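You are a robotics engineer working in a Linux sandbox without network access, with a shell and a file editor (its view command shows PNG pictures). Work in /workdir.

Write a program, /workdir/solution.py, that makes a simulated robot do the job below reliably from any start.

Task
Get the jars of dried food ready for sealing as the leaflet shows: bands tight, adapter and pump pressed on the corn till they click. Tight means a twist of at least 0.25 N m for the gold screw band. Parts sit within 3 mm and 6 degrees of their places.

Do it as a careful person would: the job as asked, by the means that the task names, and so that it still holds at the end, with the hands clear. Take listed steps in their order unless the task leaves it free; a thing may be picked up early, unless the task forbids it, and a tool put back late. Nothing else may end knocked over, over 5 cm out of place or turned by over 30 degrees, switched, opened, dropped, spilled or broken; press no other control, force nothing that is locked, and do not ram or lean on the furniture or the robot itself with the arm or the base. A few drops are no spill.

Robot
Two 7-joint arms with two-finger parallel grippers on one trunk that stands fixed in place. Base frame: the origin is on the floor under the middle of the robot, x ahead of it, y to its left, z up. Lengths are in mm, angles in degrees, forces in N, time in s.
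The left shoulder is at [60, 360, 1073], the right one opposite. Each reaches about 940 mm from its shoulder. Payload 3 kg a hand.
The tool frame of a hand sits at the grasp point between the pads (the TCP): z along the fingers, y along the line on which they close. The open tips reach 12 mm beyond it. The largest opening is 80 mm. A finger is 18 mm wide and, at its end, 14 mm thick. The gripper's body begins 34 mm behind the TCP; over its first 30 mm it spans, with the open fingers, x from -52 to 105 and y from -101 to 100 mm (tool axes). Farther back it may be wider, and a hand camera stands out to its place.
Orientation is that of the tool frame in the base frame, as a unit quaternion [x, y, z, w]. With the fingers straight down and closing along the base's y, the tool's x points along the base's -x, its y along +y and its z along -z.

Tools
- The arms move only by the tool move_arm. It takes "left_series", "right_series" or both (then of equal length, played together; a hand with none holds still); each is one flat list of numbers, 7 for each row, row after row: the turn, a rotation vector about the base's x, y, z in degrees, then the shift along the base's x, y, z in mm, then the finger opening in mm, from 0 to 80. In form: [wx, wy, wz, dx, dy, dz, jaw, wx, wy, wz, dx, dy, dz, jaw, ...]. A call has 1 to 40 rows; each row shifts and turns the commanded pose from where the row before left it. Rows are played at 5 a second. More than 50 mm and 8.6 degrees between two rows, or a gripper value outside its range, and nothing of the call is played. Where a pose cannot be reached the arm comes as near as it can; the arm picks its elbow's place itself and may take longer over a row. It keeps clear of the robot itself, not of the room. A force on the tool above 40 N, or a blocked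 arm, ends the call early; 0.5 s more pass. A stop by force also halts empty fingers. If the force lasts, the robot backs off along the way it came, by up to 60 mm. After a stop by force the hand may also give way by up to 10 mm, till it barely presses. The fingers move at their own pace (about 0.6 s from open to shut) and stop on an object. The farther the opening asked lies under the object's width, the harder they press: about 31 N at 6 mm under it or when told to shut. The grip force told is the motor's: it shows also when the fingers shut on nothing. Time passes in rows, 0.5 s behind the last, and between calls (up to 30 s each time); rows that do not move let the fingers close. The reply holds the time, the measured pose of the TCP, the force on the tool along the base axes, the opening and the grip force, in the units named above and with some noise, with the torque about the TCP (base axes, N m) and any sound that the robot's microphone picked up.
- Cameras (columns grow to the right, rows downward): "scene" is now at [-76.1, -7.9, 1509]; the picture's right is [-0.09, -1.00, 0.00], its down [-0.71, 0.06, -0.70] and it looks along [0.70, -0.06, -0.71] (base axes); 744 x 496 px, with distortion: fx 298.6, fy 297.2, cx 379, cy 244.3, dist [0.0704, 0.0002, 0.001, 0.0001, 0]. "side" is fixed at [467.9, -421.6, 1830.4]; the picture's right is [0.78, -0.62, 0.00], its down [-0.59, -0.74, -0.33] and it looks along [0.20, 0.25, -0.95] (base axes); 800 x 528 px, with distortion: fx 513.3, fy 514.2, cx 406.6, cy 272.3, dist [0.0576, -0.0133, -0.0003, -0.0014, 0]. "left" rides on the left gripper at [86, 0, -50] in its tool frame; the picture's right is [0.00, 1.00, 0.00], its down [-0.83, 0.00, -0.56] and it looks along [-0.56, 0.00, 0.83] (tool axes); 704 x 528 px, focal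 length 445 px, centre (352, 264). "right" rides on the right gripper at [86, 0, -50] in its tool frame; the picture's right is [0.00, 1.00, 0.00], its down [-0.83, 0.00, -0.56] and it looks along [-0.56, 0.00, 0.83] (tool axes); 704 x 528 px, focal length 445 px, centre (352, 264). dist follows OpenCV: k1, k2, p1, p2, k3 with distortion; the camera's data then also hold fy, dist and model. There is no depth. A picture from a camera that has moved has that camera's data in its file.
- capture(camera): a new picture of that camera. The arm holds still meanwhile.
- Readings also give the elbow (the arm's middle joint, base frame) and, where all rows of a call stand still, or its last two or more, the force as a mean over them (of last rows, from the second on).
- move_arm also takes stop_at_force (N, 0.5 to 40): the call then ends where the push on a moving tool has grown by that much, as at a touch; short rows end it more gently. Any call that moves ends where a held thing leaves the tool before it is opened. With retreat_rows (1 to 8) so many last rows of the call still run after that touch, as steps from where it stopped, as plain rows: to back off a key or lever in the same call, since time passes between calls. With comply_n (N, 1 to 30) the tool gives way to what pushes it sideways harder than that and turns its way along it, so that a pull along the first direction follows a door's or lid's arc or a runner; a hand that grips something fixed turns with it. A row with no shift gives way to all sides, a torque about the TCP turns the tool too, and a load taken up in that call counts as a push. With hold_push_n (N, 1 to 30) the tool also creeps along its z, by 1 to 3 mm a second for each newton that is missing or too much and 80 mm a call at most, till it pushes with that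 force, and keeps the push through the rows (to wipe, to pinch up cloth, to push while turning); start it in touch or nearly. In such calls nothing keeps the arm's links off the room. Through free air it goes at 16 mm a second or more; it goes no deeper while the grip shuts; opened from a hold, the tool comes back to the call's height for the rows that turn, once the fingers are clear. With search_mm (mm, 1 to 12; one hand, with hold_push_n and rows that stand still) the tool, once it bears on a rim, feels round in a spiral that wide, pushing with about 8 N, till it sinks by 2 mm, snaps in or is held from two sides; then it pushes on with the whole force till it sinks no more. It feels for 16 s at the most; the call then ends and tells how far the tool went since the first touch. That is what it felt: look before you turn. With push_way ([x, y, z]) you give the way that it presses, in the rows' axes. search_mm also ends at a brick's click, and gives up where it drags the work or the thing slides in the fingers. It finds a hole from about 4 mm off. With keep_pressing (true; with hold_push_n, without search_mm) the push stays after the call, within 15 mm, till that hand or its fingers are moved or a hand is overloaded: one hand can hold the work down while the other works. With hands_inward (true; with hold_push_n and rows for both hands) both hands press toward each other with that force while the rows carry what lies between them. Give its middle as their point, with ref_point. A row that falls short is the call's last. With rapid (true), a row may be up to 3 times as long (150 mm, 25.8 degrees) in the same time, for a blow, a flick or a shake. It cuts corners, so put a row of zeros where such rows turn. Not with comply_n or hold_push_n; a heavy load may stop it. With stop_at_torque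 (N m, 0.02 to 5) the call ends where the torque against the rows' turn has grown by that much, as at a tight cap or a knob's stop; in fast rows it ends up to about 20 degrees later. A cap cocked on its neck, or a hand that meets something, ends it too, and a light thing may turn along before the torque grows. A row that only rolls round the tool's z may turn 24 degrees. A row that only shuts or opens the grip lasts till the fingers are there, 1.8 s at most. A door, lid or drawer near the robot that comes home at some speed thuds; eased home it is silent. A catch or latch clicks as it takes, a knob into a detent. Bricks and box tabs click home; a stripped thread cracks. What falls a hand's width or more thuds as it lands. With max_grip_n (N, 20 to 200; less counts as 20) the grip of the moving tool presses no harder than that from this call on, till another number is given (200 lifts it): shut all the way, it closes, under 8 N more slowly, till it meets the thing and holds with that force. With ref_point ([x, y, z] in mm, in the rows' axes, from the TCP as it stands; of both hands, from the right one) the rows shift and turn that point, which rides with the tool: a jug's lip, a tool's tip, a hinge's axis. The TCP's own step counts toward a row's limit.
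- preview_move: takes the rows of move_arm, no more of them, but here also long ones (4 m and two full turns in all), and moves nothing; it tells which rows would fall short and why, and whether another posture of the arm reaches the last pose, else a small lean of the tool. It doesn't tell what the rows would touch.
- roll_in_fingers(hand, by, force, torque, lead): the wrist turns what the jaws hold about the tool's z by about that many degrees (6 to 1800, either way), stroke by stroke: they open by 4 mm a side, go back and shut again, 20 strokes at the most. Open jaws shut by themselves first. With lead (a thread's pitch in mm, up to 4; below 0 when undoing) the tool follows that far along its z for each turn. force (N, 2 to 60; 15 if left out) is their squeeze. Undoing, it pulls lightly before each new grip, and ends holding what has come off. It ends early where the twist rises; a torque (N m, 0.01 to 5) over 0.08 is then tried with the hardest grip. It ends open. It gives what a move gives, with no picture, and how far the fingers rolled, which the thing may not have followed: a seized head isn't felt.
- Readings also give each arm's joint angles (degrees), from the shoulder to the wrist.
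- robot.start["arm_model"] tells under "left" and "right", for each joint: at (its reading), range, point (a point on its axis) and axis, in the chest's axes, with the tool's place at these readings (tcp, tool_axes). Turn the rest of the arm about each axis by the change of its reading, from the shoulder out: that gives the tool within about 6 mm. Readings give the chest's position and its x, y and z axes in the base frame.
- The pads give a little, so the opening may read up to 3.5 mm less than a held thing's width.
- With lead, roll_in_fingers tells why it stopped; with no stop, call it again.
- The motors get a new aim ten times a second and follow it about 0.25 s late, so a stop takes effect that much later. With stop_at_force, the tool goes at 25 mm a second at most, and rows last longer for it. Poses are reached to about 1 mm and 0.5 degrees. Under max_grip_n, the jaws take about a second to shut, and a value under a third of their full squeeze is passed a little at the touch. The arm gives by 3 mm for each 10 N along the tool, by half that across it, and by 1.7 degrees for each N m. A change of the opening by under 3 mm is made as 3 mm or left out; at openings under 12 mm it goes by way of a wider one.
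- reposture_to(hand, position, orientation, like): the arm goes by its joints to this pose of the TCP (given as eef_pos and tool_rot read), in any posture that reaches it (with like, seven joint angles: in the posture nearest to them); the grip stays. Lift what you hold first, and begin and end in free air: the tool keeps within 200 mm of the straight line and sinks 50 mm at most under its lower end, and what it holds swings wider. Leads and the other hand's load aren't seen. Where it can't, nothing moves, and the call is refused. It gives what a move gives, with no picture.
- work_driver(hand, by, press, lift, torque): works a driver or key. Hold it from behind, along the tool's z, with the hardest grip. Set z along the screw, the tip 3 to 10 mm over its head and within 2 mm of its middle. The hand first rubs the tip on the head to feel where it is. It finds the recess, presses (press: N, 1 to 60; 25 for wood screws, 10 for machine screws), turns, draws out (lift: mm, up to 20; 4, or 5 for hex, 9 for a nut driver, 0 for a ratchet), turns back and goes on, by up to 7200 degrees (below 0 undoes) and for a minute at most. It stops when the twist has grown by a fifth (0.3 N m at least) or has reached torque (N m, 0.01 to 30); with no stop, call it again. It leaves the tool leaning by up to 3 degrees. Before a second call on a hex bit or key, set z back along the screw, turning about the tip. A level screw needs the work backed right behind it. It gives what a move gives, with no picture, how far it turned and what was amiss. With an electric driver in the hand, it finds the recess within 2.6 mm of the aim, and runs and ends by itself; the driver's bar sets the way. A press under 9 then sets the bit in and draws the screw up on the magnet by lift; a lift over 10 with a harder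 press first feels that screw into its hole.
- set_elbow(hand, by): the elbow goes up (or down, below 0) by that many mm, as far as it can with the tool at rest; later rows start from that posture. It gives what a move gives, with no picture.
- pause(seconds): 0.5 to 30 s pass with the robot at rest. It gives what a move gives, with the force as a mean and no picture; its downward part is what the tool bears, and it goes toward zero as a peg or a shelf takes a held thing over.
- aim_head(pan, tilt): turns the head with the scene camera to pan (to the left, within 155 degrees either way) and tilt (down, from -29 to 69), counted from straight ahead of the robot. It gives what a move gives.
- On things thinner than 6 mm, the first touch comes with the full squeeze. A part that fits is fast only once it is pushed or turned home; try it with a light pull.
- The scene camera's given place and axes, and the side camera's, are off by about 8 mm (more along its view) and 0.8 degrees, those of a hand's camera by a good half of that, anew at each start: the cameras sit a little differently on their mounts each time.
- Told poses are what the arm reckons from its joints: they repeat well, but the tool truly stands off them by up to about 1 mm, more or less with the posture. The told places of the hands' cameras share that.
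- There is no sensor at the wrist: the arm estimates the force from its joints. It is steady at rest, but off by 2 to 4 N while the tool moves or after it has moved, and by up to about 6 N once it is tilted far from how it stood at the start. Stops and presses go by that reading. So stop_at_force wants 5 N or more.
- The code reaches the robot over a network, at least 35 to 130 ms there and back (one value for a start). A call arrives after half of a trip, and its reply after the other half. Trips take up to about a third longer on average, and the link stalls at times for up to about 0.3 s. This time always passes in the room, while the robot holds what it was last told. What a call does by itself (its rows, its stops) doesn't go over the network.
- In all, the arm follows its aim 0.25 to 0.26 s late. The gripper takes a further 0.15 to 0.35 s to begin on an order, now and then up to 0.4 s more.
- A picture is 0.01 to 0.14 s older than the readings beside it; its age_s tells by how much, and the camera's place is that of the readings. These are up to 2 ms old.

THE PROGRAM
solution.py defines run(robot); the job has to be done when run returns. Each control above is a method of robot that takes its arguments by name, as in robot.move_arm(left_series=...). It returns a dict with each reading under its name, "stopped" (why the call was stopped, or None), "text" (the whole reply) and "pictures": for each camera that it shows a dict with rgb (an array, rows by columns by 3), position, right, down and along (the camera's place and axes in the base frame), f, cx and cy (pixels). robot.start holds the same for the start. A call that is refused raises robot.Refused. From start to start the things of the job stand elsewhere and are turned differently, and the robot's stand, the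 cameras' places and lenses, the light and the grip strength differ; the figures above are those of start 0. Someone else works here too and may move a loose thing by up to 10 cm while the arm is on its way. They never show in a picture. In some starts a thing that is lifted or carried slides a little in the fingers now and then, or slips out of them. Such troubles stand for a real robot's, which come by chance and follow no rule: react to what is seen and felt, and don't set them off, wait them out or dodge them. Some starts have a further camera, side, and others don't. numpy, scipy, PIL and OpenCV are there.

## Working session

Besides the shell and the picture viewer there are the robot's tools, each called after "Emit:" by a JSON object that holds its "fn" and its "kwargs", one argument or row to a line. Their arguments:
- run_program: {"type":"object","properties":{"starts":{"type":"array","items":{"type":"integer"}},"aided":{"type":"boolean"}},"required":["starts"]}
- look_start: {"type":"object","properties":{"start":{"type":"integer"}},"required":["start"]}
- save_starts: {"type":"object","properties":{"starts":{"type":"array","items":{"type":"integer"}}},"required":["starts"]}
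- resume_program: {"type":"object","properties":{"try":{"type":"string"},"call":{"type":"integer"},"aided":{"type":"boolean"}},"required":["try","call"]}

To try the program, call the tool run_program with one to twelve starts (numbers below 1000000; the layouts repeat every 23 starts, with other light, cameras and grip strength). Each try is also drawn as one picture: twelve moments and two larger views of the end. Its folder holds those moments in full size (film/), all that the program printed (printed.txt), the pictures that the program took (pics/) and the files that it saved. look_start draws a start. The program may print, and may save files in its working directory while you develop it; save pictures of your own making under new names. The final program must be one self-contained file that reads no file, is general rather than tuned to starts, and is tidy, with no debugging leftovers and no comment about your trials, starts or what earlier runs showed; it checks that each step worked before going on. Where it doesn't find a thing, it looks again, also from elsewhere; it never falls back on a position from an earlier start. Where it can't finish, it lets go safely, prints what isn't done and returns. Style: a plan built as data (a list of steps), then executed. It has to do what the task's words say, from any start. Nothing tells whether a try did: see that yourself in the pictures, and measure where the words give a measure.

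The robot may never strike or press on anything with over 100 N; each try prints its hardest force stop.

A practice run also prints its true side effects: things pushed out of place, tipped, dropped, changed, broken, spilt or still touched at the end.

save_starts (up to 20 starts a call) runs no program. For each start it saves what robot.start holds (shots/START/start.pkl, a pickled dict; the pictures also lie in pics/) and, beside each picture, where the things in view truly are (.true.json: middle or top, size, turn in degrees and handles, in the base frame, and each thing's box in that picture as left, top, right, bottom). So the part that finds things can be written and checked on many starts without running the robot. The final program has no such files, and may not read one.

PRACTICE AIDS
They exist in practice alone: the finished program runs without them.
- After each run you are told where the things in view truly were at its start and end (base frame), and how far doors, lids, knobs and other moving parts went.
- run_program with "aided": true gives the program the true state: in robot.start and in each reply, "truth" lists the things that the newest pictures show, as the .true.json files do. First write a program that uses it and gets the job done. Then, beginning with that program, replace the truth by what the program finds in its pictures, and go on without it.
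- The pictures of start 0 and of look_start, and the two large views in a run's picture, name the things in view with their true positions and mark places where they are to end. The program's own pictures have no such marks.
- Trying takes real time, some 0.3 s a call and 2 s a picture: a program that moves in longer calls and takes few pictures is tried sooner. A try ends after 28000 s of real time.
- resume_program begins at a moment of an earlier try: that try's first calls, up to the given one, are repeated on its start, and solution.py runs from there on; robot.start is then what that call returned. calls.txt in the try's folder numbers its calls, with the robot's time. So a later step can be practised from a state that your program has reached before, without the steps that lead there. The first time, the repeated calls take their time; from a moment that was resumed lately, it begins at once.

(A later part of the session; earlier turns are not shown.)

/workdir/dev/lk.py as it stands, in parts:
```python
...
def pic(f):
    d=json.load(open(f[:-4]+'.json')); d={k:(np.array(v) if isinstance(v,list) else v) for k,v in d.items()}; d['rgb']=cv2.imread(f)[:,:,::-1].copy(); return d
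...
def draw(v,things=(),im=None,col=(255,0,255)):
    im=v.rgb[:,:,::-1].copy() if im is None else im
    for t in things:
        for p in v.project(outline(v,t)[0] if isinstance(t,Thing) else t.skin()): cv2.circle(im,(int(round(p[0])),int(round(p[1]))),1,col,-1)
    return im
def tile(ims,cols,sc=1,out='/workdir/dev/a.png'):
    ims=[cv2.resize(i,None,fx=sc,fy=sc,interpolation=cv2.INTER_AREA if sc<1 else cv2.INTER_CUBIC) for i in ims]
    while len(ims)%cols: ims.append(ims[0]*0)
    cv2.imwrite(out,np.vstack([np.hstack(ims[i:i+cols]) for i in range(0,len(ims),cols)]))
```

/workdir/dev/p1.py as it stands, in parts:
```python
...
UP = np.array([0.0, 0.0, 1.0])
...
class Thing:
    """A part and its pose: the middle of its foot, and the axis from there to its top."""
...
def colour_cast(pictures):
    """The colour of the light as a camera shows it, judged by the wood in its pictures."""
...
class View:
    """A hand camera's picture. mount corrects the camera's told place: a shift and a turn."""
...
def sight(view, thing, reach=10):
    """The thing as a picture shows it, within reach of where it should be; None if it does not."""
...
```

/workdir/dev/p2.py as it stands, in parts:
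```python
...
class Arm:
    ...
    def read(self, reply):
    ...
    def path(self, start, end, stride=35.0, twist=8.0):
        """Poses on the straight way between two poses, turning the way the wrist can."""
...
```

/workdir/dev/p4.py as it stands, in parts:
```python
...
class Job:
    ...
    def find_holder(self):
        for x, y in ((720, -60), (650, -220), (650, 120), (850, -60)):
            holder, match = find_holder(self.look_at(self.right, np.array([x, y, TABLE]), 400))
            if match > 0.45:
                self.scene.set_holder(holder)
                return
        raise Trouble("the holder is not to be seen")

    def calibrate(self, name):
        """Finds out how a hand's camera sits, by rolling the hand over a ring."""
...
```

View /workdir/dev/a.png

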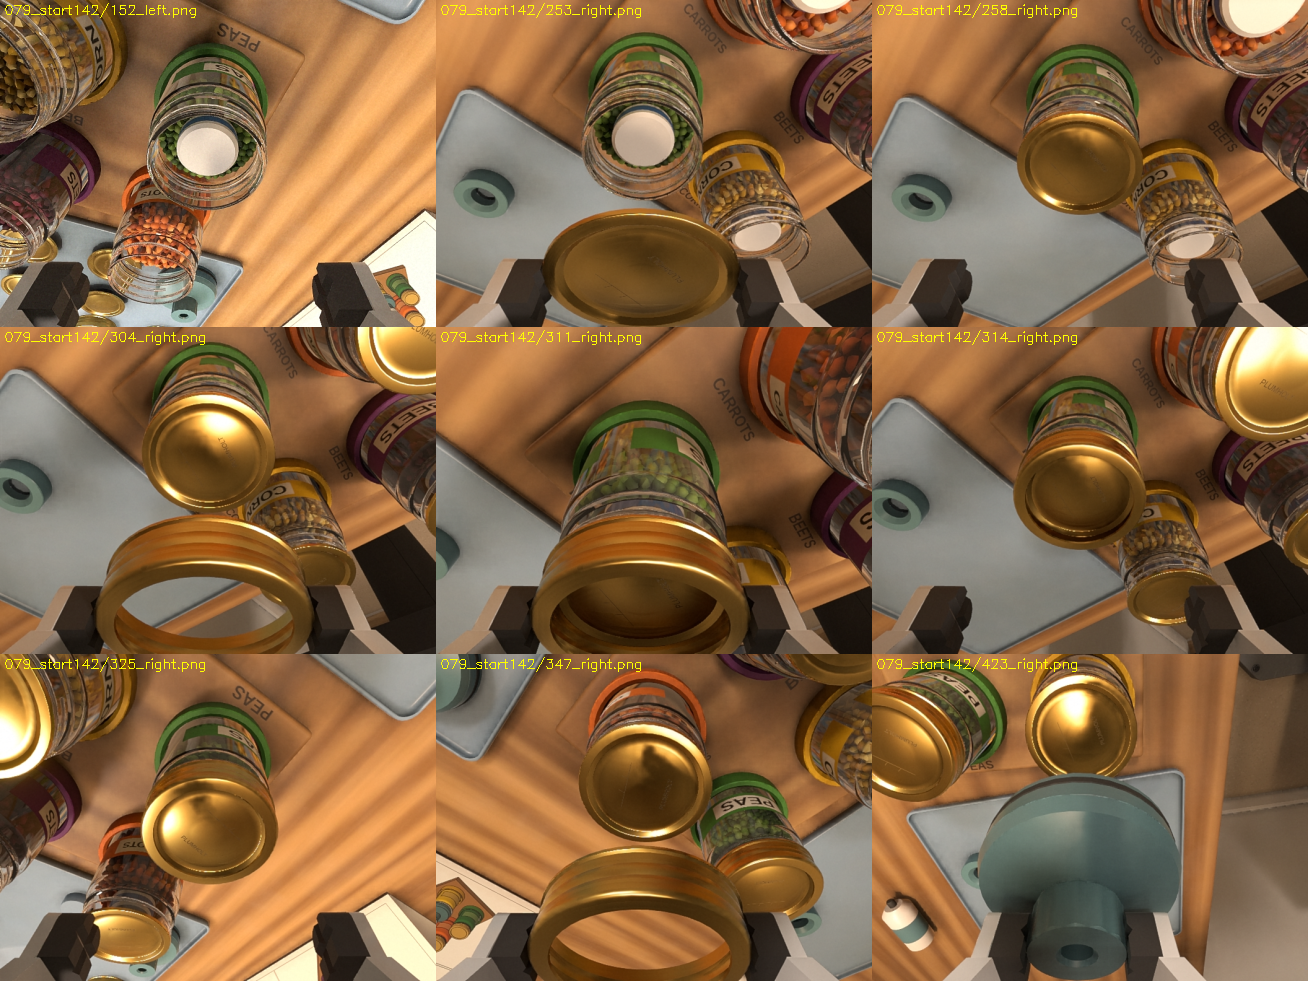

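```bash
cd /workdir && cat dev/peek.py; cat dev/peek2.py | head -30; cat dev/tail.py; cat dev/mk.py; sed -n 264,304p runs/079_start142/calls.txt | tr '\n' ';'
```

```text
import numpy as np
def run(robot):
    def note(tag,r):
        T=robot.capture(camera='right').get('truth') or []
        j=[t for t in T if t['name'].endswith('corn')][0]
        print(tag,[r['right_'+k] for k in ('eef_pos','contact_force','wrist_torque','gripper_width','gripper_force')],[l for l in r['text'].splitlines() if 'heard' in l],[(t['name'][-4:],t['centre'],t['yaw'],t['tilt']) for t in T if np.hypot(*np.subtract(t['centre'],j['centre'])[:2])<20 or 'holder' in t['name']])
    note('start',robot.start)
    note('open',robot.move_arm(right_series=[0,0,0,0,0,0,52]*3))

def run(robot):
    def note(tag,r):
        T={}
        for c in ('right','scene'):
            for t in robot.capture(camera=c).get('truth') or []: T[t['name'],tuple(t['centre'])]=t
        print(tag,r['right_eef_pos'],'F',r['right_contact_force'],'T',r['right_wrist_torque'],*[(t['name'][-5:],t['centre'],t.get('tilt')) for t in T.values() if apart(t['centre'],r['right_eef_pos'])<25 and 'lid' not in t['name']])
    class Spy:
        start=dict(robot.start,pictures={k:{'rgb':np.full((9,9,3),99,np.uint8)} for k in ('left','right')})
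        def move_arm(s,**k): s.last=robot.move_arm(**k); return s.last
    spy=Spy(); a=Arm(spy,'right'); a.jaw=0; note('pushed',robot.start)
    band=a.width>50; force=24 if band else 20
    brace=8*unit(np.array([-1,-1,0.])) if band else 0*UP
    outward=0.11*force*unit(at_height(a.aim.position-a.shoulder,0))
    a.play(a.path(a.aim,a.aim.shifted(0.5*force*UP+0.85*(outward-brace)),3)); note('eased',spy.last)
    a.set_jaws(80 if band else 52); note('opened',spy.last)


# ======== dev only ========
import json, traceback, time
np.set_printoptions(precision=1,suppress=True,linewidth=200)
LOG=None
def log(*a):
    global LOG
    LOG=LOG or open('log.txt','w'); print(*a,file=LOG,flush=True)
KIND={'gold jar lid':'lid','gold screw band':'band','oxygen absorber':'absorber','teal jar adapter':'adapter',**{'jar of dried '+f:f for f in FOODS}}
class Spy:
    def __init__(s,r):
        s.r=r; s.start=dict(r.start); s.Refused=r.Refused; s.n=0; s.truth=[]; s.looks=open('looks.jsonl','w')
        if 'left' not in (s.start.get('pictures') or {}) or 'right' not in s.start['pictures']: s.start['pictures']={k:{'rgb':np.full((9,9,3),99,np.uint8)} for k in ('left','right')}
    def __getattr__(s,n):
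        def f(**k):
            o=getattr(s.r,n)(**k); s.n+=1; s.last=o
            if n=='capture':
                s.truth=o.get('truth') or []; a={b.name:b for b in JOB.arms}.get(k['camera']); log(f' #{s.n} LOOK {k["camera"]}')
                if a: print(json.dumps(dict(n=s.n,arm=a.name,width=a.width,pose=[a.pose.position.tolist(),a.pose.rotation.tolist()],state=dump(JOB),truth=[{q:t[q] for q in t if q in('name','centre','yaw','size','tilt')} for t in s.truth]),default=lambda x:np.asarray(x).tolist()),file=s.looks,flush=True)
            else:
                h=k.get('hand') or ('left' if 'left_series' in k else 'right'); g=lambda q:np.array(o[h+'_'+q])
                opt={q:v for q,v in k.items() if 'series' not in q and q not in('push_way','position','orientation','like','hand')}
                extra=[l for l in o['text'].splitlines() if 'heard' in l or 'search' in l or 'felt' in l]
                log(f' #{s.n} {o["clock"]:.0f}s {h[0]} {n[:4]}{len(k.get(h+"_series",[]))//7}',*[f'{q}={v}' for q,v in opt.items()],g('eef_pos'),'F',g('contact_force').round().astype(int),'Tz %.2f w %.1f'%(g('wrist_torque')[2],g('gripper_width')),'j3 %d ey %d'%(g('joint angles')[2],g('elbow')[1]),(o['stopped'] or '').replace('stopped in ','').replace(' hand)',')').replace('the force on the tool changed by as much','TOUCH')[:46],*extra)
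            return o
        return f
def T2(t): return t and [t.kind,t.foot.tolist(),t.axis.tolist()]
def S2(s): return s and [s.middle.tolist(),float(s.yaw),list(map(float,s.half))]
def dump(job):
    sc=job.scene
    return dict(holder=S2(sc.holder),trays=[S2(t) for t in sc.trays],loose=[T2(t) for t in sc.loose],lid_stands=[T2(t) for t in sc.lid_stands],stacks={f:[T2(t) for t in s] for f,s in sc.stacks.items()},arms={a.name:dict(mount=a.mount.tolist(),cast=a.cast.tolist(),jaw=float(a.jaw),load=T2(a.load)) for a in job.arms})
def restore(job,d):
    T=lambda t: t and Thing(t[0],np.array(t[1]),np.array(t[2])); S=lambda s: s and Slab(np.array(s[0]),s[1],tuple(s[2])); sc=job.scene
    sc.holder=S(d['holder']); sc.trays=[S(t) for t in d['trays']]; sc.loose=[T(t) for t in d['loose']]; sc.lid_stands=[T(t) for t in d.get('lid_stands',[])]
    if 'stacks' in d: sc.stacks={f:[T(t) for t in s] for f,s in d['stacks'].items()}
    elif sc.holder:
        sc.set_holder(sc.holder)
        for f in FOODS: sc.stacks[f]+=[sc.place(k,f) for k in d['done'][f]]
    for a in job.arms:
        e=d['arms'][a.name]; a.mount=np.array(e['mount']); a.cast=np.array(e['cast'],np.float32); a.jaw=e['jaw']; a.load=T(e['load'])
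def err(t):
    c=[np.array(q['centre']) for q in SPY.truth if KIND.get(q['name'],'pump' if 'pump' in q['name'] else '')==t.kind]
    if not c: return ''
    e=min((t.middle-q for q in c),key=np.linalg.norm)
    return f'err {e}' if np.linalg.norm(e)<25 else ''
def show(t): return t and f'{t.kind} {t.middle} tilt {np.linalg.norm(swing(UP,t.axis)):.1f}@{bearing(t.axis):.0f} e{t.edges:.2f} c{t.colour:.2f} {err(t)}'
def hook(owner,name,after):
    f=owner[name] if isinstance(owner,dict) else getattr(owner,name)
    def g(*a,**k):
        o=f(*a,**k); after(o,*a,**k); return o
    owner.__setitem__(name,g) if isinstance(owner,dict) else setattr(owner,name,g)
G=globals()
hook(Job,'survey',lambda o,j,a,t: log('   survey',a.name,t,' '.join(f'{t.kind[:4]}{t.edges:.1f}'+(f'{t.middle}@{bearing(t.axis):.0f}' if t.kind=='pump' else '') for t in j.scene.loose if (t.middle[1]-j.scene.holder.middle[1])*a.side>0)))
hook(Job,'twist',lambda o,j,*a: log('   twist',(a[0].name[0],*a[2:]),'%.2f'%o))
hook(Trouble,'__init__',lambda o,s,m: log('   !! TROUBLE',m))
hook(G,'sight_collar',lambda o,*a: log('   band',show(o)))
hook(G,'sight',lambda o,v,t,*a,**k: a==(7,) or log('   sight',show(o) or f'NONE {t.kind} {t.middle}',o and f'moved {o.middle-t.middle}'))
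hook(G,'find_tray',lambda o,*a: log('   tray',o[0].middle,o[0].yaw,round(o[1],2)))
hook(G,'plan_pull',lambda o,*a: log('   pull',o))
hook(G,'find_holder',lambda o,*a: log('   holder',o[0].middle,o[0].yaw,round(o[1],2)))
hook(G,'holder_under',lambda o,r: log('   holder_under',o.middle,round(o.yaw,1),len(r)))
hook(G,'calibrate',lambda o,*a: log('   cal',np.round(o[0],2).tolist(),o[1].middle,round(o[1].yaw,1),o[2],round(o[3],2)))
hook(G,'plan_grasp',lambda o,s,a,t,p: log('   grasp %.0f'%o.cost,o.arm and (o.arm.name,o.thing.middle,'lean %.0f roll %.0f'%(lean_of(o.pose),o.arm.wrist(o.pose)[1]))))
hook(Arm,'find_load',lambda o,a,v: log('   load',a.load.at(HOLDS[a.load.kind].grips[0][0]),'pitch %.1f'%np.degrees(np.arctan2(a.load.axis[0],-a.load.axis[2])),show(a.pose.carrying(a.load))))
_attempt=attempt
def attempt(job,step,refused):
    global JOB
    JOB=job
    if RESUME and step is PLAN[0]: restore(job,RESUME['state'])
    log(f'== {step.title} (call {SPY.n})'); print(json.dumps(dict(call=SPY.n,title=step.title,state=dump(job))),file=open('steps.jsonl','a'))
    try: ok=_attempt(job,step,refused)
    except Exception: print(traceback.format_exc()[-900:]); return False
    return ok
_run=run
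def run(robot):
    global SPY
    SPY=Spy(robot)
    if RESUME: SPY.n=RESUME['call']; del PLAN[:[s.title for s in PLAN].index(RESUME['title'])]
    if STOP: del PLAN[[STOP in s.title for s in PLAN].index(True):]
    _run(SPY)
import sys,json,argparse
a=argparse.ArgumentParser(); a.add_argument('run',nargs='?'); a.add_argument('title',nargs='?'); a.add_argument('--stop'); a.add_argument('--extra'); a.add_argument('--final',action='store_true'); a=a.parse_args()
D='/workdir/dev/'; s=''.join(open(D+f'p{i}.py').read() for i in (1,2,3,4))
if not a.final:
    r=a.run and [d for d in map(json.loads,open(f'/workdir/runs/{a.run}/steps.jsonl')) if a.title in d['title']][0]
    if r: print('resume at call',r['call'],r['title'])
    s+=open(D+'tail.py').read()+f'\nRESUME={r!r}\nSTOP={a.stop!r}\n'+(open(D+a.extra).read() if a.extra else '')
compile(s,'s','exec'); open('/workdir/solution.py','w').write(s)
264 504.1 s move_arm;265 508.6 s move_arm;266 508.7 s capture;267 510.4 s move_arm;268 511.8 s move_arm;269 512.8 s move_arm;270 513.9 s move_arm;271 514.9 s move_arm;272 515.9 s move_arm;273 516.0 s capture;274 517.5 s move_arm;275 518.9 s move_arm;276 519.0 s capture;277 521.9 s move_arm;278 525.5 s move_arm;279 527.4 s move_arm;280 528.4 s move_arm;281 537.0 s move_arm;282 537.8 s move_arm;283 538.6 s move_arm;284 539.8 s move_arm;285 541.2 s move_arm;286 541.3 s capture;287 547.5 s move_arm;288 551.1 s move_arm;289 553.8 s move_arm;290 554.7 s move_arm;291 558.5 s move_arm;292 559.5 s move_arm;293 560.7 s move_arm;294 563.2 s move_arm;295 564.8 s move_arm;296 566.2 s move_arm;297 568.0 s move_arm;298 569.1 s move_arm;299 570.1 s move_arm;300 577.0 s move_arm;301 577.0 s capture;302 580.7 s move_arm;303 582.6 s move_arm;304 583.6 s move_arm;
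```

```bash
cd /workdir && cat > dev/peek3.py <<'E'
import numpy as np
def run(robot):
    r=robot.start
    T=robot.capture(camera='right').get('truth') or []
    print([r['right_'+k] for k in ('eef_pos','contact_force','wrist_torque','gripper_width')],r['stopped'],[l for l in r['text'].splitlines() if 'heard' in l])
E
cp dev/peek3.py solution.py
```

```text
(no output)
```

Emit:
{"fn": "resume_program", "kwargs": {
  "try": "079_start142",
  "call": 286,
  "aided": true
}}

```text
start 142: the program ran to its end; ended at 541 s after 1 calls; force stops 0; side effects: none; picture: runs/080_start142/film.png
truly, at the start (base frame, mm): jar holder middle [698.0, -13.0, 758.0], turned 176.0 degrees; jar of dried corn middle [570.0, 188.0, 793.0], turned -93.0 degrees; oxygen absorber middle [580.0, 390.0, 752.0], turned -90.0 degrees; gold jar lid middle [588.0, -217.0, 758.0], turned -93.0 degrees; jar of dried peas middle [591.0, 285.0, 793.0], turned -90.0 degrees; oxygen absorber middle [650.0, 390.0, 752.0], turned -90.0 degrees; gold jar lid middle [582.0, -317.0, 758.0], turned -93.0 degrees; jar of dried carrots middle [695.0, 185.0, 793.0], turned -90.0 degrees; oxygen absorber middle [778.0, 304.0, 752.0], turned -131.0 degrees; gold jar lid middle [692.0, -223.0, 758.0], turned -93.0 degrees; jar of dried beets middle [695.0, 285.0, 793.0], turned -90.0 degrees; oxygen absorber middle [837.0, 382.0, 752.0], turned 126.0 degrees; gold jar lid middle [686.0, -323.0, 758.0], turned -93.0 degrees; gold screw band middle [576.0, -417.0, 753.0], turned -93.0 degrees; gold screw band middle [680.0, -423.0, 753.0], turned -93.0 degrees; gold screw band middle [791.0, -422.0, 753.0], turned 42.0 degrees
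truly, at the end (base frame, mm): jar holder middle [678.0, -16.0, 758.0], turned 176.0 degrees; jar of dried corn middle [624.0, 43.0, 808.0], turned -84.0 degrees; oxygen absorber middle [731.0, -80.0, 835.0], turned 148.0 degrees; gold jar lid middle [616.0, -72.0, 857.0], turned -103.0 degrees; jar of dried peas middle [739.0, 33.0, 808.0], turned -21.0 degrees; oxygen absorber middle [625.0, 43.0, 835.0], turned -81.0 degrees; gold jar lid middle [624.0, 43.0, 857.0], turned -80.0 degrees; jar of dried carrots middle [731.0, -80.0, 808.0], turned -170.0 degrees; oxygen absorber middle [745.0, 27.0, 835.0], turned -122.0 degrees; gold jar lid middle [731.0, -80.0, 857.0], turned -155.0 degrees; jar of dried beets middle [616.0, -72.0, 808.0], turned -90.0 degrees; oxygen absorber middle [616.0, -72.0, 835.0], turned 76.0 degrees; gold jar lid middle [739.0, 32.0, 857.0], turned -18.0 degrees; gold screw band middle [576.0, -417.0, 753.0], turned -93.0 degrees; gold screw band middle [739.0, 33.0, 852.0], turned 76.0 degrees; gold screw band middle [791.0, -422.0, 753.0], turned 42.0 degrees
[[739.1, 32.5, 920.5], [0.7, 1.2, 1.8], [-0.14, 0.06, -0.07], 79.9] None []
```

Emit:
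{"fn": "resume_program", "kwargs": {
  "try": "079_start142",
  "call": 276,
  "aided": true
}}

```text
start 142: the program ran to its end; ended at 519 s after 1 calls; force stops 0; side effects: none; picture: runs/081_start142/film.png
truly, at the start (base frame, mm): jar holder middle [698.0, -13.0, 758.0], turned 176.0 degrees; jar of dried corn middle [570.0, 188.0, 793.0], turned -93.0 degrees; oxygen absorber middle [580.0, 390.0, 752.0], turned -90.0 degrees; gold jar lid middle [588.0, -217.0, 758.0], turned -93.0 degrees; jar of dried peas middle [591.0, 285.0, 793.0], turned -90.0 degrees; oxygen absorber middle [650.0, 390.0, 752.0], turned -90.0 degrees; gold jar lid middle [582.0, -317.0, 758.0], turned -93.0 degrees; jar of dried carrots middle [695.0, 185.0, 793.0], turned -90.0 degrees; oxygen absorber middle [778.0, 304.0, 752.0], turned -131.0 degrees; gold jar lid middle [692.0, -223.0, 758.0], turned -93.0 degrees; jar of dried beets middle [695.0, 285.0, 793.0], turned -90.0 degrees; oxygen absorber middle [837.0, 382.0, 752.0], turned 126.0 degrees; gold jar lid middle [686.0, -323.0, 758.0], turned -93.0 degrees; gold screw band middle [576.0, -417.0, 753.0], turned -93.0 degrees; gold screw band middle [680.0, -423.0, 753.0], turned -93.0 degrees; gold screw band middle [791.0, -422.0, 753.0], turned 42.0 degrees
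truly, at the end (base frame, mm): jar holder middle [678.0, -16.0, 758.0], turned 176.0 degrees; jar of dried corn middle [624.0, 43.0, 808.0], turned -84.0 degrees; oxygen absorber middle [731.0, -80.0, 835.0], turned 148.0 degrees; gold jar lid middle [616.0, -72.0, 857.0], turned -103.0 degrees; jar of dried peas middle [740.0, 33.0, 808.0], turned -19.0 degrees; oxygen absorber middle [625.0, 43.0, 835.0], turned -81.0 degrees; gold jar lid middle [624.0, 43.0, 857.0], turned -80.0 degrees; jar of dried carrots middle [731.0, -80.0, 808.0], turned -170.0 degrees; oxygen absorber middle [746.0, 28.0, 835.0], turned -120.0 degrees; gold jar lid middle [731.0, -80.0, 857.0], turned -155.0 degrees; jar of dried beets middle [616.0, -72.0, 808.0], turned -90.0 degrees; oxygen absorber middle [616.0, -72.0, 835.0], turned 76.0 degrees; gold jar lid middle [740.0, 33.0, 857.0], turned -17.0 degrees; gold screw band middle [576.0, -417.0, 753.0], turned -93.0 degrees; gold screw band middle [740.0, 33.0, 856.0], turned -14.0 degrees; gold screw band middle [791.0, -422.0, 753.0], turned 42.0 degrees
[[738.7, 32.8, 931.4], [0.8, -0.4, 2.2], [0.08, 0.19, 0.05], 79.9] None []
```

Emit:
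{"fn": "resume_program", "kwargs": {
  "try": "079_start142",
  "call": 273,
  "aided": true
}}

```text
start 142: the program ran to its end; ended at 516 s after 1 calls; force stops 0; side effects: sealing band1 is still touched; picture: runs/082_start142/film.png
truly, at the start (base frame, mm): jar holder middle [698.0, -13.0, 758.0], turned 176.0 degrees; jar of dried corn middle [570.0, 188.0, 793.0], turned -93.0 degrees; oxygen absorber middle [580.0, 390.0, 752.0], turned -90.0 degrees; gold jar lid middle [588.0, -217.0, 758.0], turned -93.0 degrees; jar of dried peas middle [591.0, 285.0, 793.0], turned -90.0 degrees; oxygen absorber middle [650.0, 390.0, 752.0], turned -90.0 degrees; gold jar lid middle [582.0, -317.0, 758.0], turned -93.0 degrees; jar of dried carrots middle [695.0, 185.0, 793.0], turned -90.0 degrees; oxygen absorber middle [778.0, 304.0, 752.0], turned -131.0 degrees; gold jar lid middle [692.0, -223.0, 758.0], turned -93.0 degrees; jar of dried beets middle [695.0, 285.0, 793.0], turned -90.0 degrees; oxygen absorber middle [837.0, 382.0, 752.0], turned 126.0 degrees; gold jar lid middle [686.0, -323.0, 758.0], turned -93.0 degrees; gold screw band middle [576.0, -417.0, 753.0], turned -93.0 degrees; gold screw band middle [680.0, -423.0, 753.0], turned -93.0 degrees; gold screw band middle [791.0, -422.0, 753.0], turned 42.0 degrees
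truly, at the end (base frame, mm): jar holder middle [678.0, -16.0, 758.0], turned 176.0 degrees; jar of dried corn middle [624.0, 43.0, 808.0], turned -84.0 degrees; oxygen absorber middle [731.0, -80.0, 835.0], turned 148.0 degrees; gold jar lid middle [616.0, -72.0, 857.0], turned -103.0 degrees; jar of dried peas middle [740.0, 33.0, 808.0], turned -19.0 degrees; oxygen absorber middle [625.0, 43.0, 835.0], turned -81.0 degrees; gold jar lid middle [624.0, 43.0, 857.0], turned -80.0 degrees; jar of dried carrots middle [731.0, -80.0, 808.0], turned -170.0 degrees; oxygen absorber middle [746.0, 27.0, 835.0], turned -120.0 degrees; gold jar lid middle [731.0, -80.0, 857.0], turned -155.0 degrees; jar of dried beets middle [616.0, -72.0, 808.0], turned -90.0 degrees; oxygen absorber middle [616.0, -72.0, 835.0], turned 76.0 degrees; gold jar lid middle [739.0, 33.0, 857.0], turned -15.0 degrees; gold screw band middle [576.0, -417.0, 753.0], turned -93.0 degrees; gold screw band middle [739.0, 34.0, 861.0], turned -14.0 degrees; gold screw band middle [791.0, -422.0, 753.0], turned 42.0 degrees
[[739.3, 33.5, 866.6], [0.7, 0.5, 0.9], [0.0, 0.07, -0.01], 70.6] None []
```

Emit:
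{"fn": "resume_program", "kwargs": {
  "try": "079_start142",
  "call": 271,
  "aided": true
}}

```text
start 142: the program ran to its end; ended at 515 s after 1 calls; force stops 0; side effects: sealing band1 is still touched; picture: runs/083_start142/film.png
truly, at the start (base frame, mm): jar holder middle [698.0, -13.0, 758.0], turned 176.0 degrees; jar of dried corn middle [570.0, 188.0, 793.0], turned -93.0 degrees; oxygen absorber middle [580.0, 390.0, 752.0], turned -90.0 degrees; gold jar lid middle [588.0, -217.0, 758.0], turned -93.0 degrees; jar of dried peas middle [591.0, 285.0, 793.0], turned -90.0 degrees; oxygen absorber middle [650.0, 390.0, 752.0], turned -90.0 degrees; gold jar lid middle [582.0, -317.0, 758.0], turned -93.0 degrees; jar of dried carrots middle [695.0, 185.0, 793.0], turned -90.0 degrees; oxygen absorber middle [778.0, 304.0, 752.0], turned -131.0 degrees; gold jar lid middle [692.0, -223.0, 758.0], turned -93.0 degrees; jar of dried beets middle [695.0, 285.0, 793.0], turned -90.0 degrees; oxygen absorber middle [837.0, 382.0, 752.0], turned 126.0 degrees; gold jar lid middle [686.0, -323.0, 758.0], turned -93.0 degrees; gold screw band middle [576.0, -417.0, 753.0], turned -93.0 degrees; gold screw band middle [680.0, -423.0, 753.0], turned -93.0 degrees; gold screw band middle [791.0, -422.0, 753.0], turned 42.0 degrees
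truly, at the end (base frame, mm): jar holder middle [678.0, -16.0, 758.0], turned 176.0 degrees; jar of dried corn middle [624.0, 43.0, 808.0], turned -84.0 degrees; oxygen absorber middle [731.0, -80.0, 835.0], turned 148.0 degrees; gold jar lid middle [616.0, -72.0, 857.0], turned -103.0 degrees; jar of dried peas middle [740.0, 33.0, 808.0], turned -19.0 degrees; oxygen absorber middle [625.0, 43.0, 835.0], turned -81.0 degrees; gold jar lid middle [624.0, 43.0, 857.0], turned -80.0 degrees; jar of dried carrots middle [731.0, -80.0, 808.0], turned -170.0 degrees; oxygen absorber middle [746.0, 27.0, 835.0], turned -120.0 degrees; gold jar lid middle [731.0, -80.0, 857.0], turned -155.0 degrees; jar of dried beets middle [616.0, -72.0, 808.0], turned -90.0 degrees; oxygen absorber middle [616.0, -72.0, 835.0], turned 76.0 degrees; gold jar lid middle [739.0, 33.0, 857.0], turned -15.0 degrees; gold screw band middle [576.0, -417.0, 753.0], turned -93.0 degrees; gold screw band middle [739.0, 34.0, 869.0], turned -14.0 degrees; gold screw band middle [791.0, -422.0, 753.0], turned 42.0 degrees
[[738.9, 33.3, 875.0], [1.5, -0.2, 0.8], [0.02, 0.09, 0.06], 70.6] None []
```

Emit:
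{"fn": "resume_program", "kwargs": {
  "try": "079_start142",
  "call": 266,
  "aided": true
}}

```text
start 142: the program ran to its end; ended at 509 s after 1 calls; force stops 0; side effects: sealing band1 is still touched; picture: runs/084_start142/film.png
truly, at the start (base frame, mm): jar holder middle [698.0, -13.0, 758.0], turned 176.0 degrees; jar of dried corn middle [570.0, 188.0, 793.0], turned -93.0 degrees; oxygen absorber middle [580.0, 390.0, 752.0], turned -90.0 degrees; gold jar lid middle [588.0, -217.0, 758.0], turned -93.0 degrees; jar of dried peas middle [591.0, 285.0, 793.0], turned -90.0 degrees; oxygen absorber middle [650.0, 390.0, 752.0], turned -90.0 degrees; gold jar lid middle [582.0, -317.0, 758.0], turned -93.0 degrees; jar of dried carrots middle [695.0, 185.0, 793.0], turned -90.0 degrees; oxygen absorber middle [778.0, 304.0, 752.0], turned -131.0 degrees; gold jar lid middle [692.0, -223.0, 758.0], turned -93.0 degrees; jar of dried beets middle [695.0, 285.0, 793.0], turned -90.0 degrees; oxygen absorber middle [837.0, 382.0, 752.0], turned 126.0 degrees; gold jar lid middle [686.0, -323.0, 758.0], turned -93.0 degrees; gold screw band middle [576.0, -417.0, 753.0], turned -93.0 degrees; gold screw band middle [680.0, -423.0, 753.0], turned -93.0 degrees; gold screw band middle [791.0, -422.0, 753.0], turned 42.0 degrees
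truly, at the end (base frame, mm): jar holder middle [678.0, -16.0, 758.0], turned 176.0 degrees; jar of dried corn middle [624.0, 43.0, 808.0], turned -84.0 degrees; oxygen absorber middle [731.0, -80.0, 835.0], turned 148.0 degrees; gold jar lid middle [616.0, -72.0, 857.0], turned -103.0 degrees; jar of dried peas middle [740.0, 33.0, 808.0], turned -19.0 degrees; oxygen absorber middle [625.0, 43.0, 835.0], turned -81.0 degrees; gold jar lid middle [624.0, 43.0, 857.0], turned -80.0 degrees; jar of dried carrots middle [731.0, -80.0, 808.0], turned -170.0 degrees; oxygen absorber middle [746.0, 27.0, 835.0], turned -120.0 degrees; gold jar lid middle [731.0, -80.0, 857.0], turned -155.0 degrees; jar of dried beets middle [616.0, -72.0, 808.0], turned -90.0 degrees; oxygen absorber middle [616.0, -72.0, 835.0], turned 76.0 degrees; gold jar lid middle [740.0, 33.0, 857.0], turned -14.0 degrees; gold screw band middle [576.0, -417.0, 753.0], turned -93.0 degrees; gold screw band middle [723.0, 47.0, 927.0], turned -14.0 degrees; gold screw band middle [791.0, -422.0, 753.0], turned 42.0 degrees
[[723.2, 46.9, 932.7], [0.6, 0.1, 1.1], [0.04, -0.07, -0.1], 70.6] None []
```

```bash
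cd /workdir; cat > dev/t31.py <<'E'
exec(open('/workdir/dev/lk.py').read())
P='/workdir/runs/079_start142/pics/'
ims=[]
for n in ('137_left','142_left','152_left','253_right'):
    p=pic(P+f'{n}.png'); v=View(p,np.array([-2,0,-6,0,0,0.]),colour_cast([p]))
    jar=sight(v,Thing('peas',np.array([739,33,759.])),13)
    a=jar and sight(v,Thing('absorber',jar.foot+68*UP),13)
    print(n,jar and jar.foot,a and (a.foot-jar.foot,a.edges))
    ims.append(draw(v,[t for t in (jar,a) if t]))
tile(ims,2,0.9)
E
python dev/t31.py
```

```text
137_left [728.4  32.9 759. ] None
142_left [734.6  27.5 759. ] (array([-3.6,  0.9, 68. ]), np.float64(0.875718708536046))
152_left [728.4  35.5 759. ] (array([ 0.8, -5.1, 68. ]), np.float64(0.7961079168509508))
253_right [743.3  41.5 759. ] (array([-1.2, -2.1, 68. ]), np.float64(0.7486631016042781))
```

View /workdir/dev/a.png

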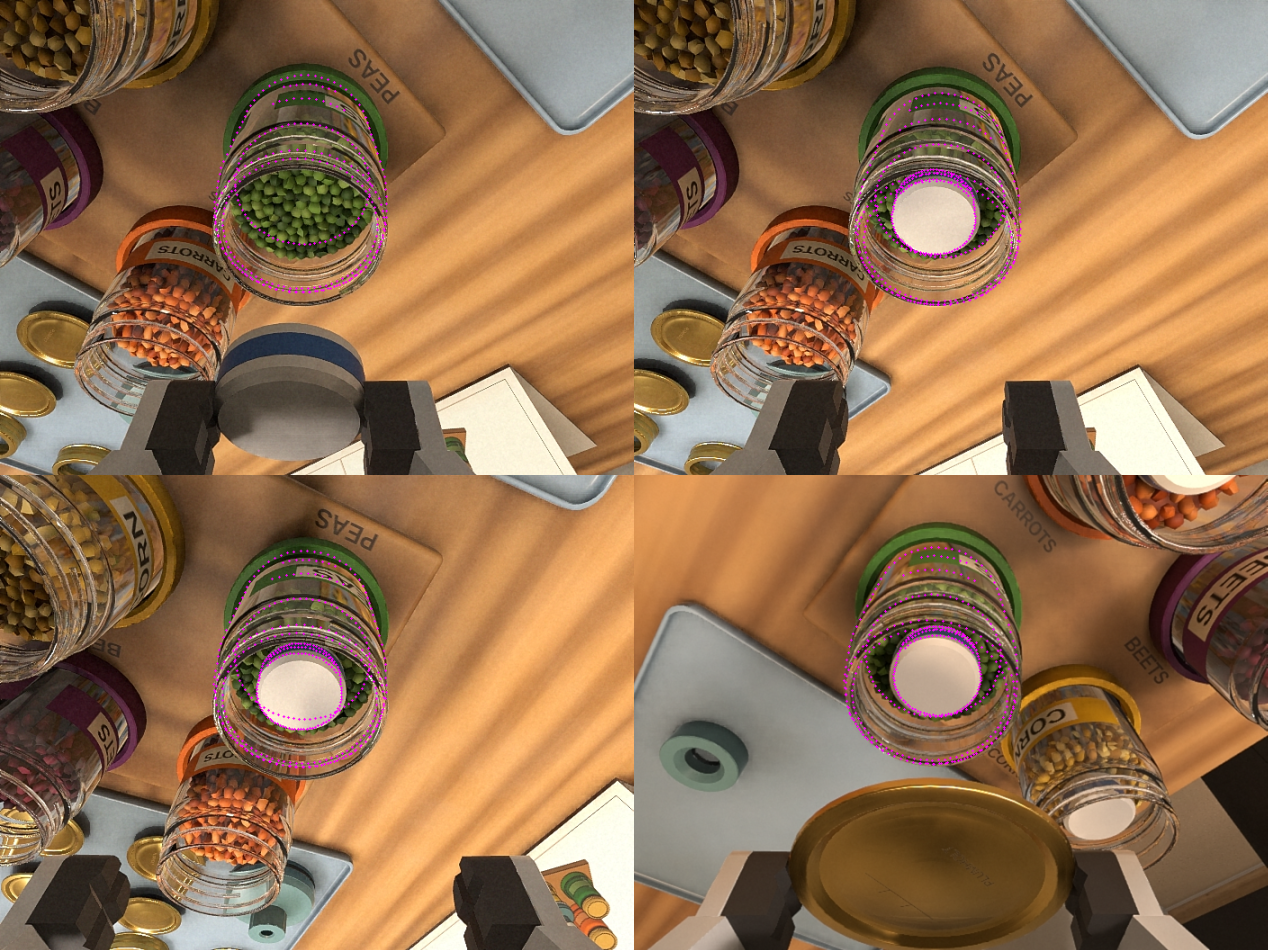

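```bash
cd /workdir && cat > dev/rc.py <<'E'
"""recalibrates from the pictures of a final run"""
exec(open('/workdir/dev/lk.py').read())
def recal(run):
    P=f'/workdir/runs/{run}/pics/'; out={}
    fs=sorted(glob.glob(P+'*t.png'),key=lambda f:int(os.path.basename(f).split('_')[0])); fs=[f for f in fs if not os.path.basename(f).startswith('000')]
    R=[f for f in fs if 'right' in f]; L=[f for f in fs if 'left' in f]
    p=pic(R[0]); holder=find_holder(View(p,np.zeros(6),colour_cast([p])))[0]
    for name,F in (('right',R[1:7]),('left',L[:6])):
        ps=[pic(f) for f in F]; cast=colour_cast(ps)
        mount,holder,n,e=calibrate([View(p,np.zeros(6),cast) for p in ps],holder); out[name]=(mount,cast); print(name,mount,n,e)
    return lambda n: View(pic(P+n+'.png'),*out[n.split('_')[1]])
E
cat > dev/t31.py <<'E'
exec(open('/workdir/dev/rc.py').read())
V=recal('079_start142')
ims=[]
for n in ('137_left','142_left','152_left','253_right'):
    v=V(n)
    jar=sight(v,Thing('peas',np.array([740,33,759.])),10)
    a=jar and sight(v,Thing('absorber',jar.foot+68*UP),13)
    print(n,jar and (jar.foot,jar.edges),a and (a.foot,a.foot-jar.foot,a.edges))
    ims.append(draw(v,[t for t in (jar,a) if t]))
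tile(ims,2,0.9)
E
python dev/t31.py
```

```text
right [ 3.9 -2.6 -0.   0.3 -0.3  0.1] 22 0.2516836457679993
left [ 7.  -0.7  3.1  0.2  0.2 -0. ] 20 0.23477368016614503
137_left (array([738.6,  34. , 759. ]), np.float64(0.9393939393939394)) None
142_left (array([738.9,  33.8, 759. ]), np.float64(1.0432900432900434)) (array([738.2,  34.9, 827. ]), array([-0.7,  1.1, 68. ]), np.float64(1.1322423706324636))
152_left (array([738.3,  33.7, 759. ]), np.float64(1.0681719496309163)) (array([738.2,  33.9, 827. ]), array([-0.1,  0.2, 68. ]), np.float64(1.1408199643493762))
253_right (array([738.2,  34.6, 759. ]), np.float64(0.9701824655095683)) (array([738.1,  34.6, 827. ]), array([-0.1,  0.1, 68. ]), np.float64(1.1408199643493762))
```

View /workdir/dev/a.png

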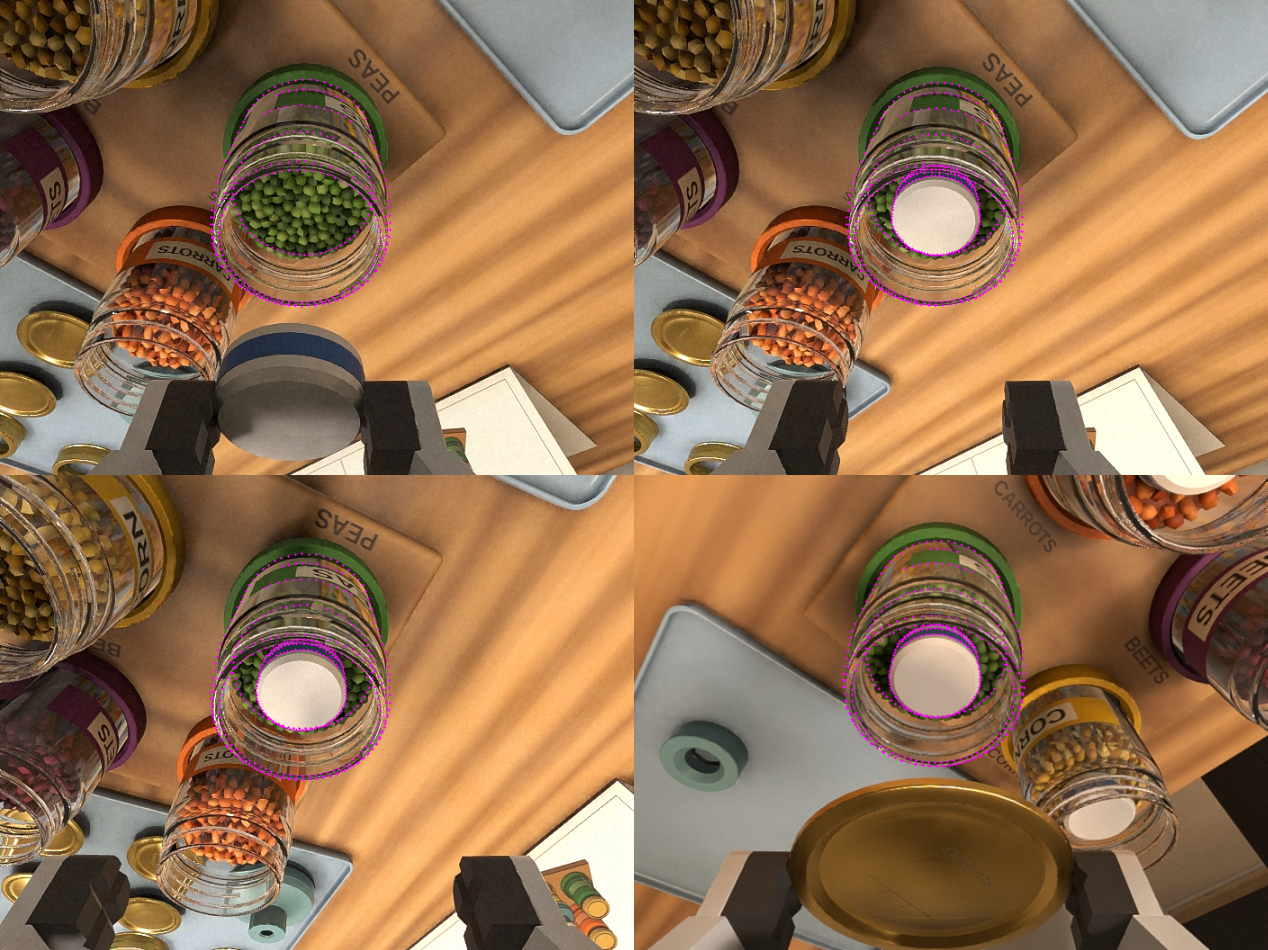

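Emit:
{"fn": "resume_program", "kwargs": {
  "try": "079_start142",
  "call": 220,
  "aided": true
}}

```text
start 142: the program ran to its end; ended at 427 s after 1 calls; force stops 0; side effects: sealing lid3 is still touched; picture: runs/085_start142/film.png
truly, at the start (base frame, mm): jar holder middle [698.0, -13.0, 758.0], turned 176.0 degrees; jar of dried corn middle [570.0, 188.0, 793.0], turned -93.0 degrees; oxygen absorber middle [580.0, 390.0, 752.0], turned -90.0 degrees; gold jar lid middle [588.0, -217.0, 758.0], turned -93.0 degrees; jar of dried peas middle [591.0, 285.0, 793.0], turned -90.0 degrees; oxygen absorber middle [650.0, 390.0, 752.0], turned -90.0 degrees; gold jar lid middle [582.0, -317.0, 758.0], turned -93.0 degrees; jar of dried carrots middle [695.0, 185.0, 793.0], turned -90.0 degrees; oxygen absorber middle [778.0, 304.0, 752.0], turned -131.0 degrees; gold jar lid middle [692.0, -223.0, 758.0], turned -93.0 degrees; jar of dried beets middle [695.0, 285.0, 793.0], turned -90.0 degrees; oxygen absorber middle [837.0, 382.0, 752.0], turned 126.0 degrees; gold jar lid middle [686.0, -323.0, 758.0], turned -93.0 degrees; gold screw band middle [576.0, -417.0, 753.0], turned -93.0 degrees; gold screw band middle [680.0, -423.0, 753.0], turned -93.0 degrees; gold screw band middle [791.0, -422.0, 753.0], turned 42.0 degrees
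truly, at the end (base frame, mm): jar holder middle [678.0, -16.0, 758.0], turned 176.0 degrees; jar of dried corn middle [624.0, 43.0, 808.0], turned -84.0 degrees; oxygen absorber middle [731.0, -80.0, 835.0], turned 148.0 degrees; gold jar lid middle [588.0, -217.0, 758.0], turned -93.0 degrees; jar of dried peas middle [740.0, 33.0, 808.0], turned -19.0 degrees; oxygen absorber middle [625.0, 43.0, 835.0], turned -81.0 degrees; gold jar lid middle [582.0, -317.0, 758.0], turned -93.0 degrees; jar of dried carrots middle [731.0, -80.0, 808.0], turned -170.0 degrees; oxygen absorber middle [746.0, 28.0, 835.0], turned -120.0 degrees; gold jar lid middle [692.0, -223.0, 758.0], turned -93.0 degrees; jar of dried beets middle [616.0, -72.0, 808.0], turned -90.0 degrees; oxygen absorber middle [616.0, -72.0, 835.0], turned 76.0 degrees; gold jar lid middle [739.0, 34.0, 858.0], turned -14.0 degrees; gold screw band middle [576.0, -417.0, 753.0], turned -93.0 degrees; gold screw band middle [680.0, -423.0, 753.0], turned -93.0 degrees; gold screw band middle [791.0, -422.0, 753.0], turned 42.0 degrees
[[738.8, 33.9, 864.2], [1.4, 0.8, 2.0], [-0.02, 0.09, 0.04], 66.7] stopped in row 4 (right hand): the force on the tool changed by as much as was asked; the commanded pose now lies on the row's line, as far along as the tool got []
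```

```bash
cd /workdir; cat dev/dy.py; cat dev/ld.py; ls runs/*/looks.jsonl | wc -l; ls runs/*/log.txt | awk -F/ '{print substr($2,1,3)}' | uniq -c | tr '\n' ' '; grep -A22 "lay a lid on the peas" runs/077_start35/log.txt
```

```text
import json,sys,re,glob,numpy as np,collections
stat=collections.defaultdict(list)
for run in sorted(sum([glob.glob(f'/workdir/runs/{p}*/looks.jsonl') for p in sys.argv[1:]],[])):
    run=run[:-12]
    L=[json.loads(l) for l in open(run+'/looks.jsonl')]; S=[json.loads(l) for l in open(run+'/steps.jsonl')]
    calls={int(m.group(1)):l for l in open(run+'/log.txt') for m in [re.match(r' #(\d+) ',l)] if m}; last={}
    for d in L:
        for j in d['truth']:
            if 'dried' not in j['name']: continue
            for a in d['truth']:
                e=np.array(a['centre'])-j['centre']; k=j['name'][13:]
                if 'absorber' in a['name'] and np.hypot(*e[:2])<20 and e[2]<40:
                    e=complex(*e[:2])*np.exp(-1j*np.radians(j['yaw'])); y=a['yaw']-j['yaw']
                    if k in last:
                        n0,e0,y0,j0=last[k]; acts=[]; mine=False
                        for n in range(n0,d['n']):
                            t=[s['title'] for s in S if s['call']<n][-1]; c=calls.get(n,'')
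                            if 'absorber' in t and k in t: mine=True
                            if 'absorber' in t or not (k in t or (k=='corn' and 'pump' in t)): continue
                            w=t.split()[2]
                            m=re.search(r'hold_push_n=(\d+)',c)
                            if m: acts.append(w+'P'+m.group(1)+('S' if 'row ' in c else ''))
                            elif 'force=6' in c and 'TOUCH' in c: acts.append(w+'T')
                        key=' '.join(f'{a}' for a,c in collections.Counter(acts).items()) or 'none'
                        if not mine: stat[key].append((abs(e-e0),(y-y0+180)%360-180,(j['yaw']-j0+180)%360-180,run.split('/')[-1].replace('_start','_')+'#%d'%d['n']))
                    last[k]=(d['n'],e,y,j['yaw'])
for k,v in sorted(stat.items()): print(k,len(v),'rms %.1f'%np.sqrt(np.mean([x[0]**2 for x in v])),'yaw>1:',sum(abs(x[1])>1 for x in v),*['%.1f,y%d,j%d:%s'%x for x in sorted(v)[::-1] if x[0]>2.2 or abs(x[1])>1][:14])
import glob,re,sys,numpy as np
n=0
for f in sorted(glob.glob('/workdir/runs/0*/log.txt')):
    run=f.split('/')[-2]
    if run<sys.argv[1]: continue
    for sec in re.split(r'\n== ',open(f).read()):
        if not sec.startswith('lay a lid'): continue
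        n+=1; out=[]; placed=False
        for l in sec.splitlines():
            if 'stop_at_force=6' in l: placed=True
            if not placed: continue
            m=re.search(r'sight lid .*err \[(.*?)\].*moved \[(.*?)\]',l)
            if m: v=np.array(m[2].split(),float); out.append('%.1f'%np.hypot(*v[:2])+('^' if float(m[1].split()[2])<-.5 else ''))
            elif 'sight NONE lid' in l: out.append('NONE')
            elif 'max_grip' in l: out.append('w'+re.search(r' w ([\d.]+)',l)[1])
            elif 'stop_at_force=20' in l: out.append('STRIP')
            elif 'TROUBLE' in l: out.append('T'); break
        if len(out)!=2 or out[0]=='NONE' or float(out[0].strip('^'))>1.5: print(run,sec[17:24].split()[0],*out[:10])
print(n)
167
      1 012       1 013       1 014       1 015       1 016       1 017       1 018       1 019       3 020       1 021       1 022       1 023       3 024       1 025       1 026       1 027       1 028       4 029       1 030       1 031       1 032       6 033       1 034       1 035       1 036       6 037       1 038       1 039       2 040       6 041       5 042       6 043       3 044       3 045       6 046       1 047       8 048       4 049       8 050       8 056       4 063       1 064       4 066       8 067       4 068       8 069       4 072       6 073       4 074       3 075       4 076      10 077       4 078 == lay a lid on the peas (call 257)
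   grasp 16 ('right', array([ 694.9, -369.9,  757.9]), 'lean 0 roll 6')
 #258 511s l move17 [ 531.   374.7 1039.7] F [0 0 1] Tz -0.17 w 79.7 j3 0 ey 360 
 #259 515s r move11 [ 694.4 -369.9  830. ] F [0 0 0] Tz -0.06 w 79.6 j3 9 ey -389 
 #260 LOOK right
   sight lid [ 694.2 -369.8  757.9] tilt 0.0@53 e0.79 c1.00 err [ 0.2  1.2 -0.1] moved [-0.7  0.1 -0. ]
 #261 518s r move15 stop_at_force=8 [ 694.4 -370.5  765.1] F [0 1 0] Tz -0.06 w 79.6 j3 8 ey -391 
 #262 520s r move2 max_grip_n=20 [ 694.3 -370.4  765.1] F [-1  1  1] Tz -0.05 w 66.1 j3 8 ey -391 
 #263 522s r move2 max_grip_n=20 [ 694.3 -370.4  765.1] F [-1  1  0] Tz -0.06 w 66.1 j3 8 ey -391 
 #264 526s r move18 [750.7   4.3 930.4] F [ 0  0 -1] Tz -0.05 w 66.1 j3 27 ey -252 
 #265 LOOK right
   load [-0.4  0.5  7.3] pitch -0.5 lid [750.1   4.2 923.1] tilt 0.4@127 e0.83 c0.98 err [-0.9  0.2  0.1]
   sight peas [758.5  -2.7 808. ] tilt 0.0@-23 e0.95 c0.15 err [-0.5  0.3 -0. ] moved [-0.2 -0.9 -0. ]
   sight peas [758.5  -2.7 808. ] tilt 0.0@-23 e0.95 c0.15 err [-0.5  0.3 -0. ] moved [-0.2 -0.9 -0. ]
 #266 528s r move4 [759.6  -3.6 879.5] F [0 1 0] Tz -0.02 w 66.1 j3 26 ey -252 
 #267 529s r move4 stop_at_force=6 [759.5  -3.  864.4] F [-1  2  0] Tz -0.05 w 66.1 j3 25 ey -252 row 4 (right): TOUCH as was asked; the command
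 #268 531s r move2 [759.5  -3.1 864.3] F [0 1 1] Tz -0.10 w 80.1 j3 25 ey -252 
 #269 532s r move4 [759.5  -3.  929.2] F [ 1  0 -1] Tz -0.06 w 80.1 j3 26 ey -252 
 #270 LOOK right
   sight lid [758.7  -2.7 857.2] tilt 0.0@-93 e0.86 c0.97 err [-1.3  0.3  0.2] moved [ 0.2 -0.   0. ]
== lay a lid on the corn (call 270)
   grasp 14 ('right', array([ 589.5, -366.5,  757.9]), 'lean 0 roll -14')
 #271 537s r move18 [ 588.6 -366.6  829.8] F [ 1 -1  0] Tz 0.04 w 80.1 j3 7 ey -376 
```

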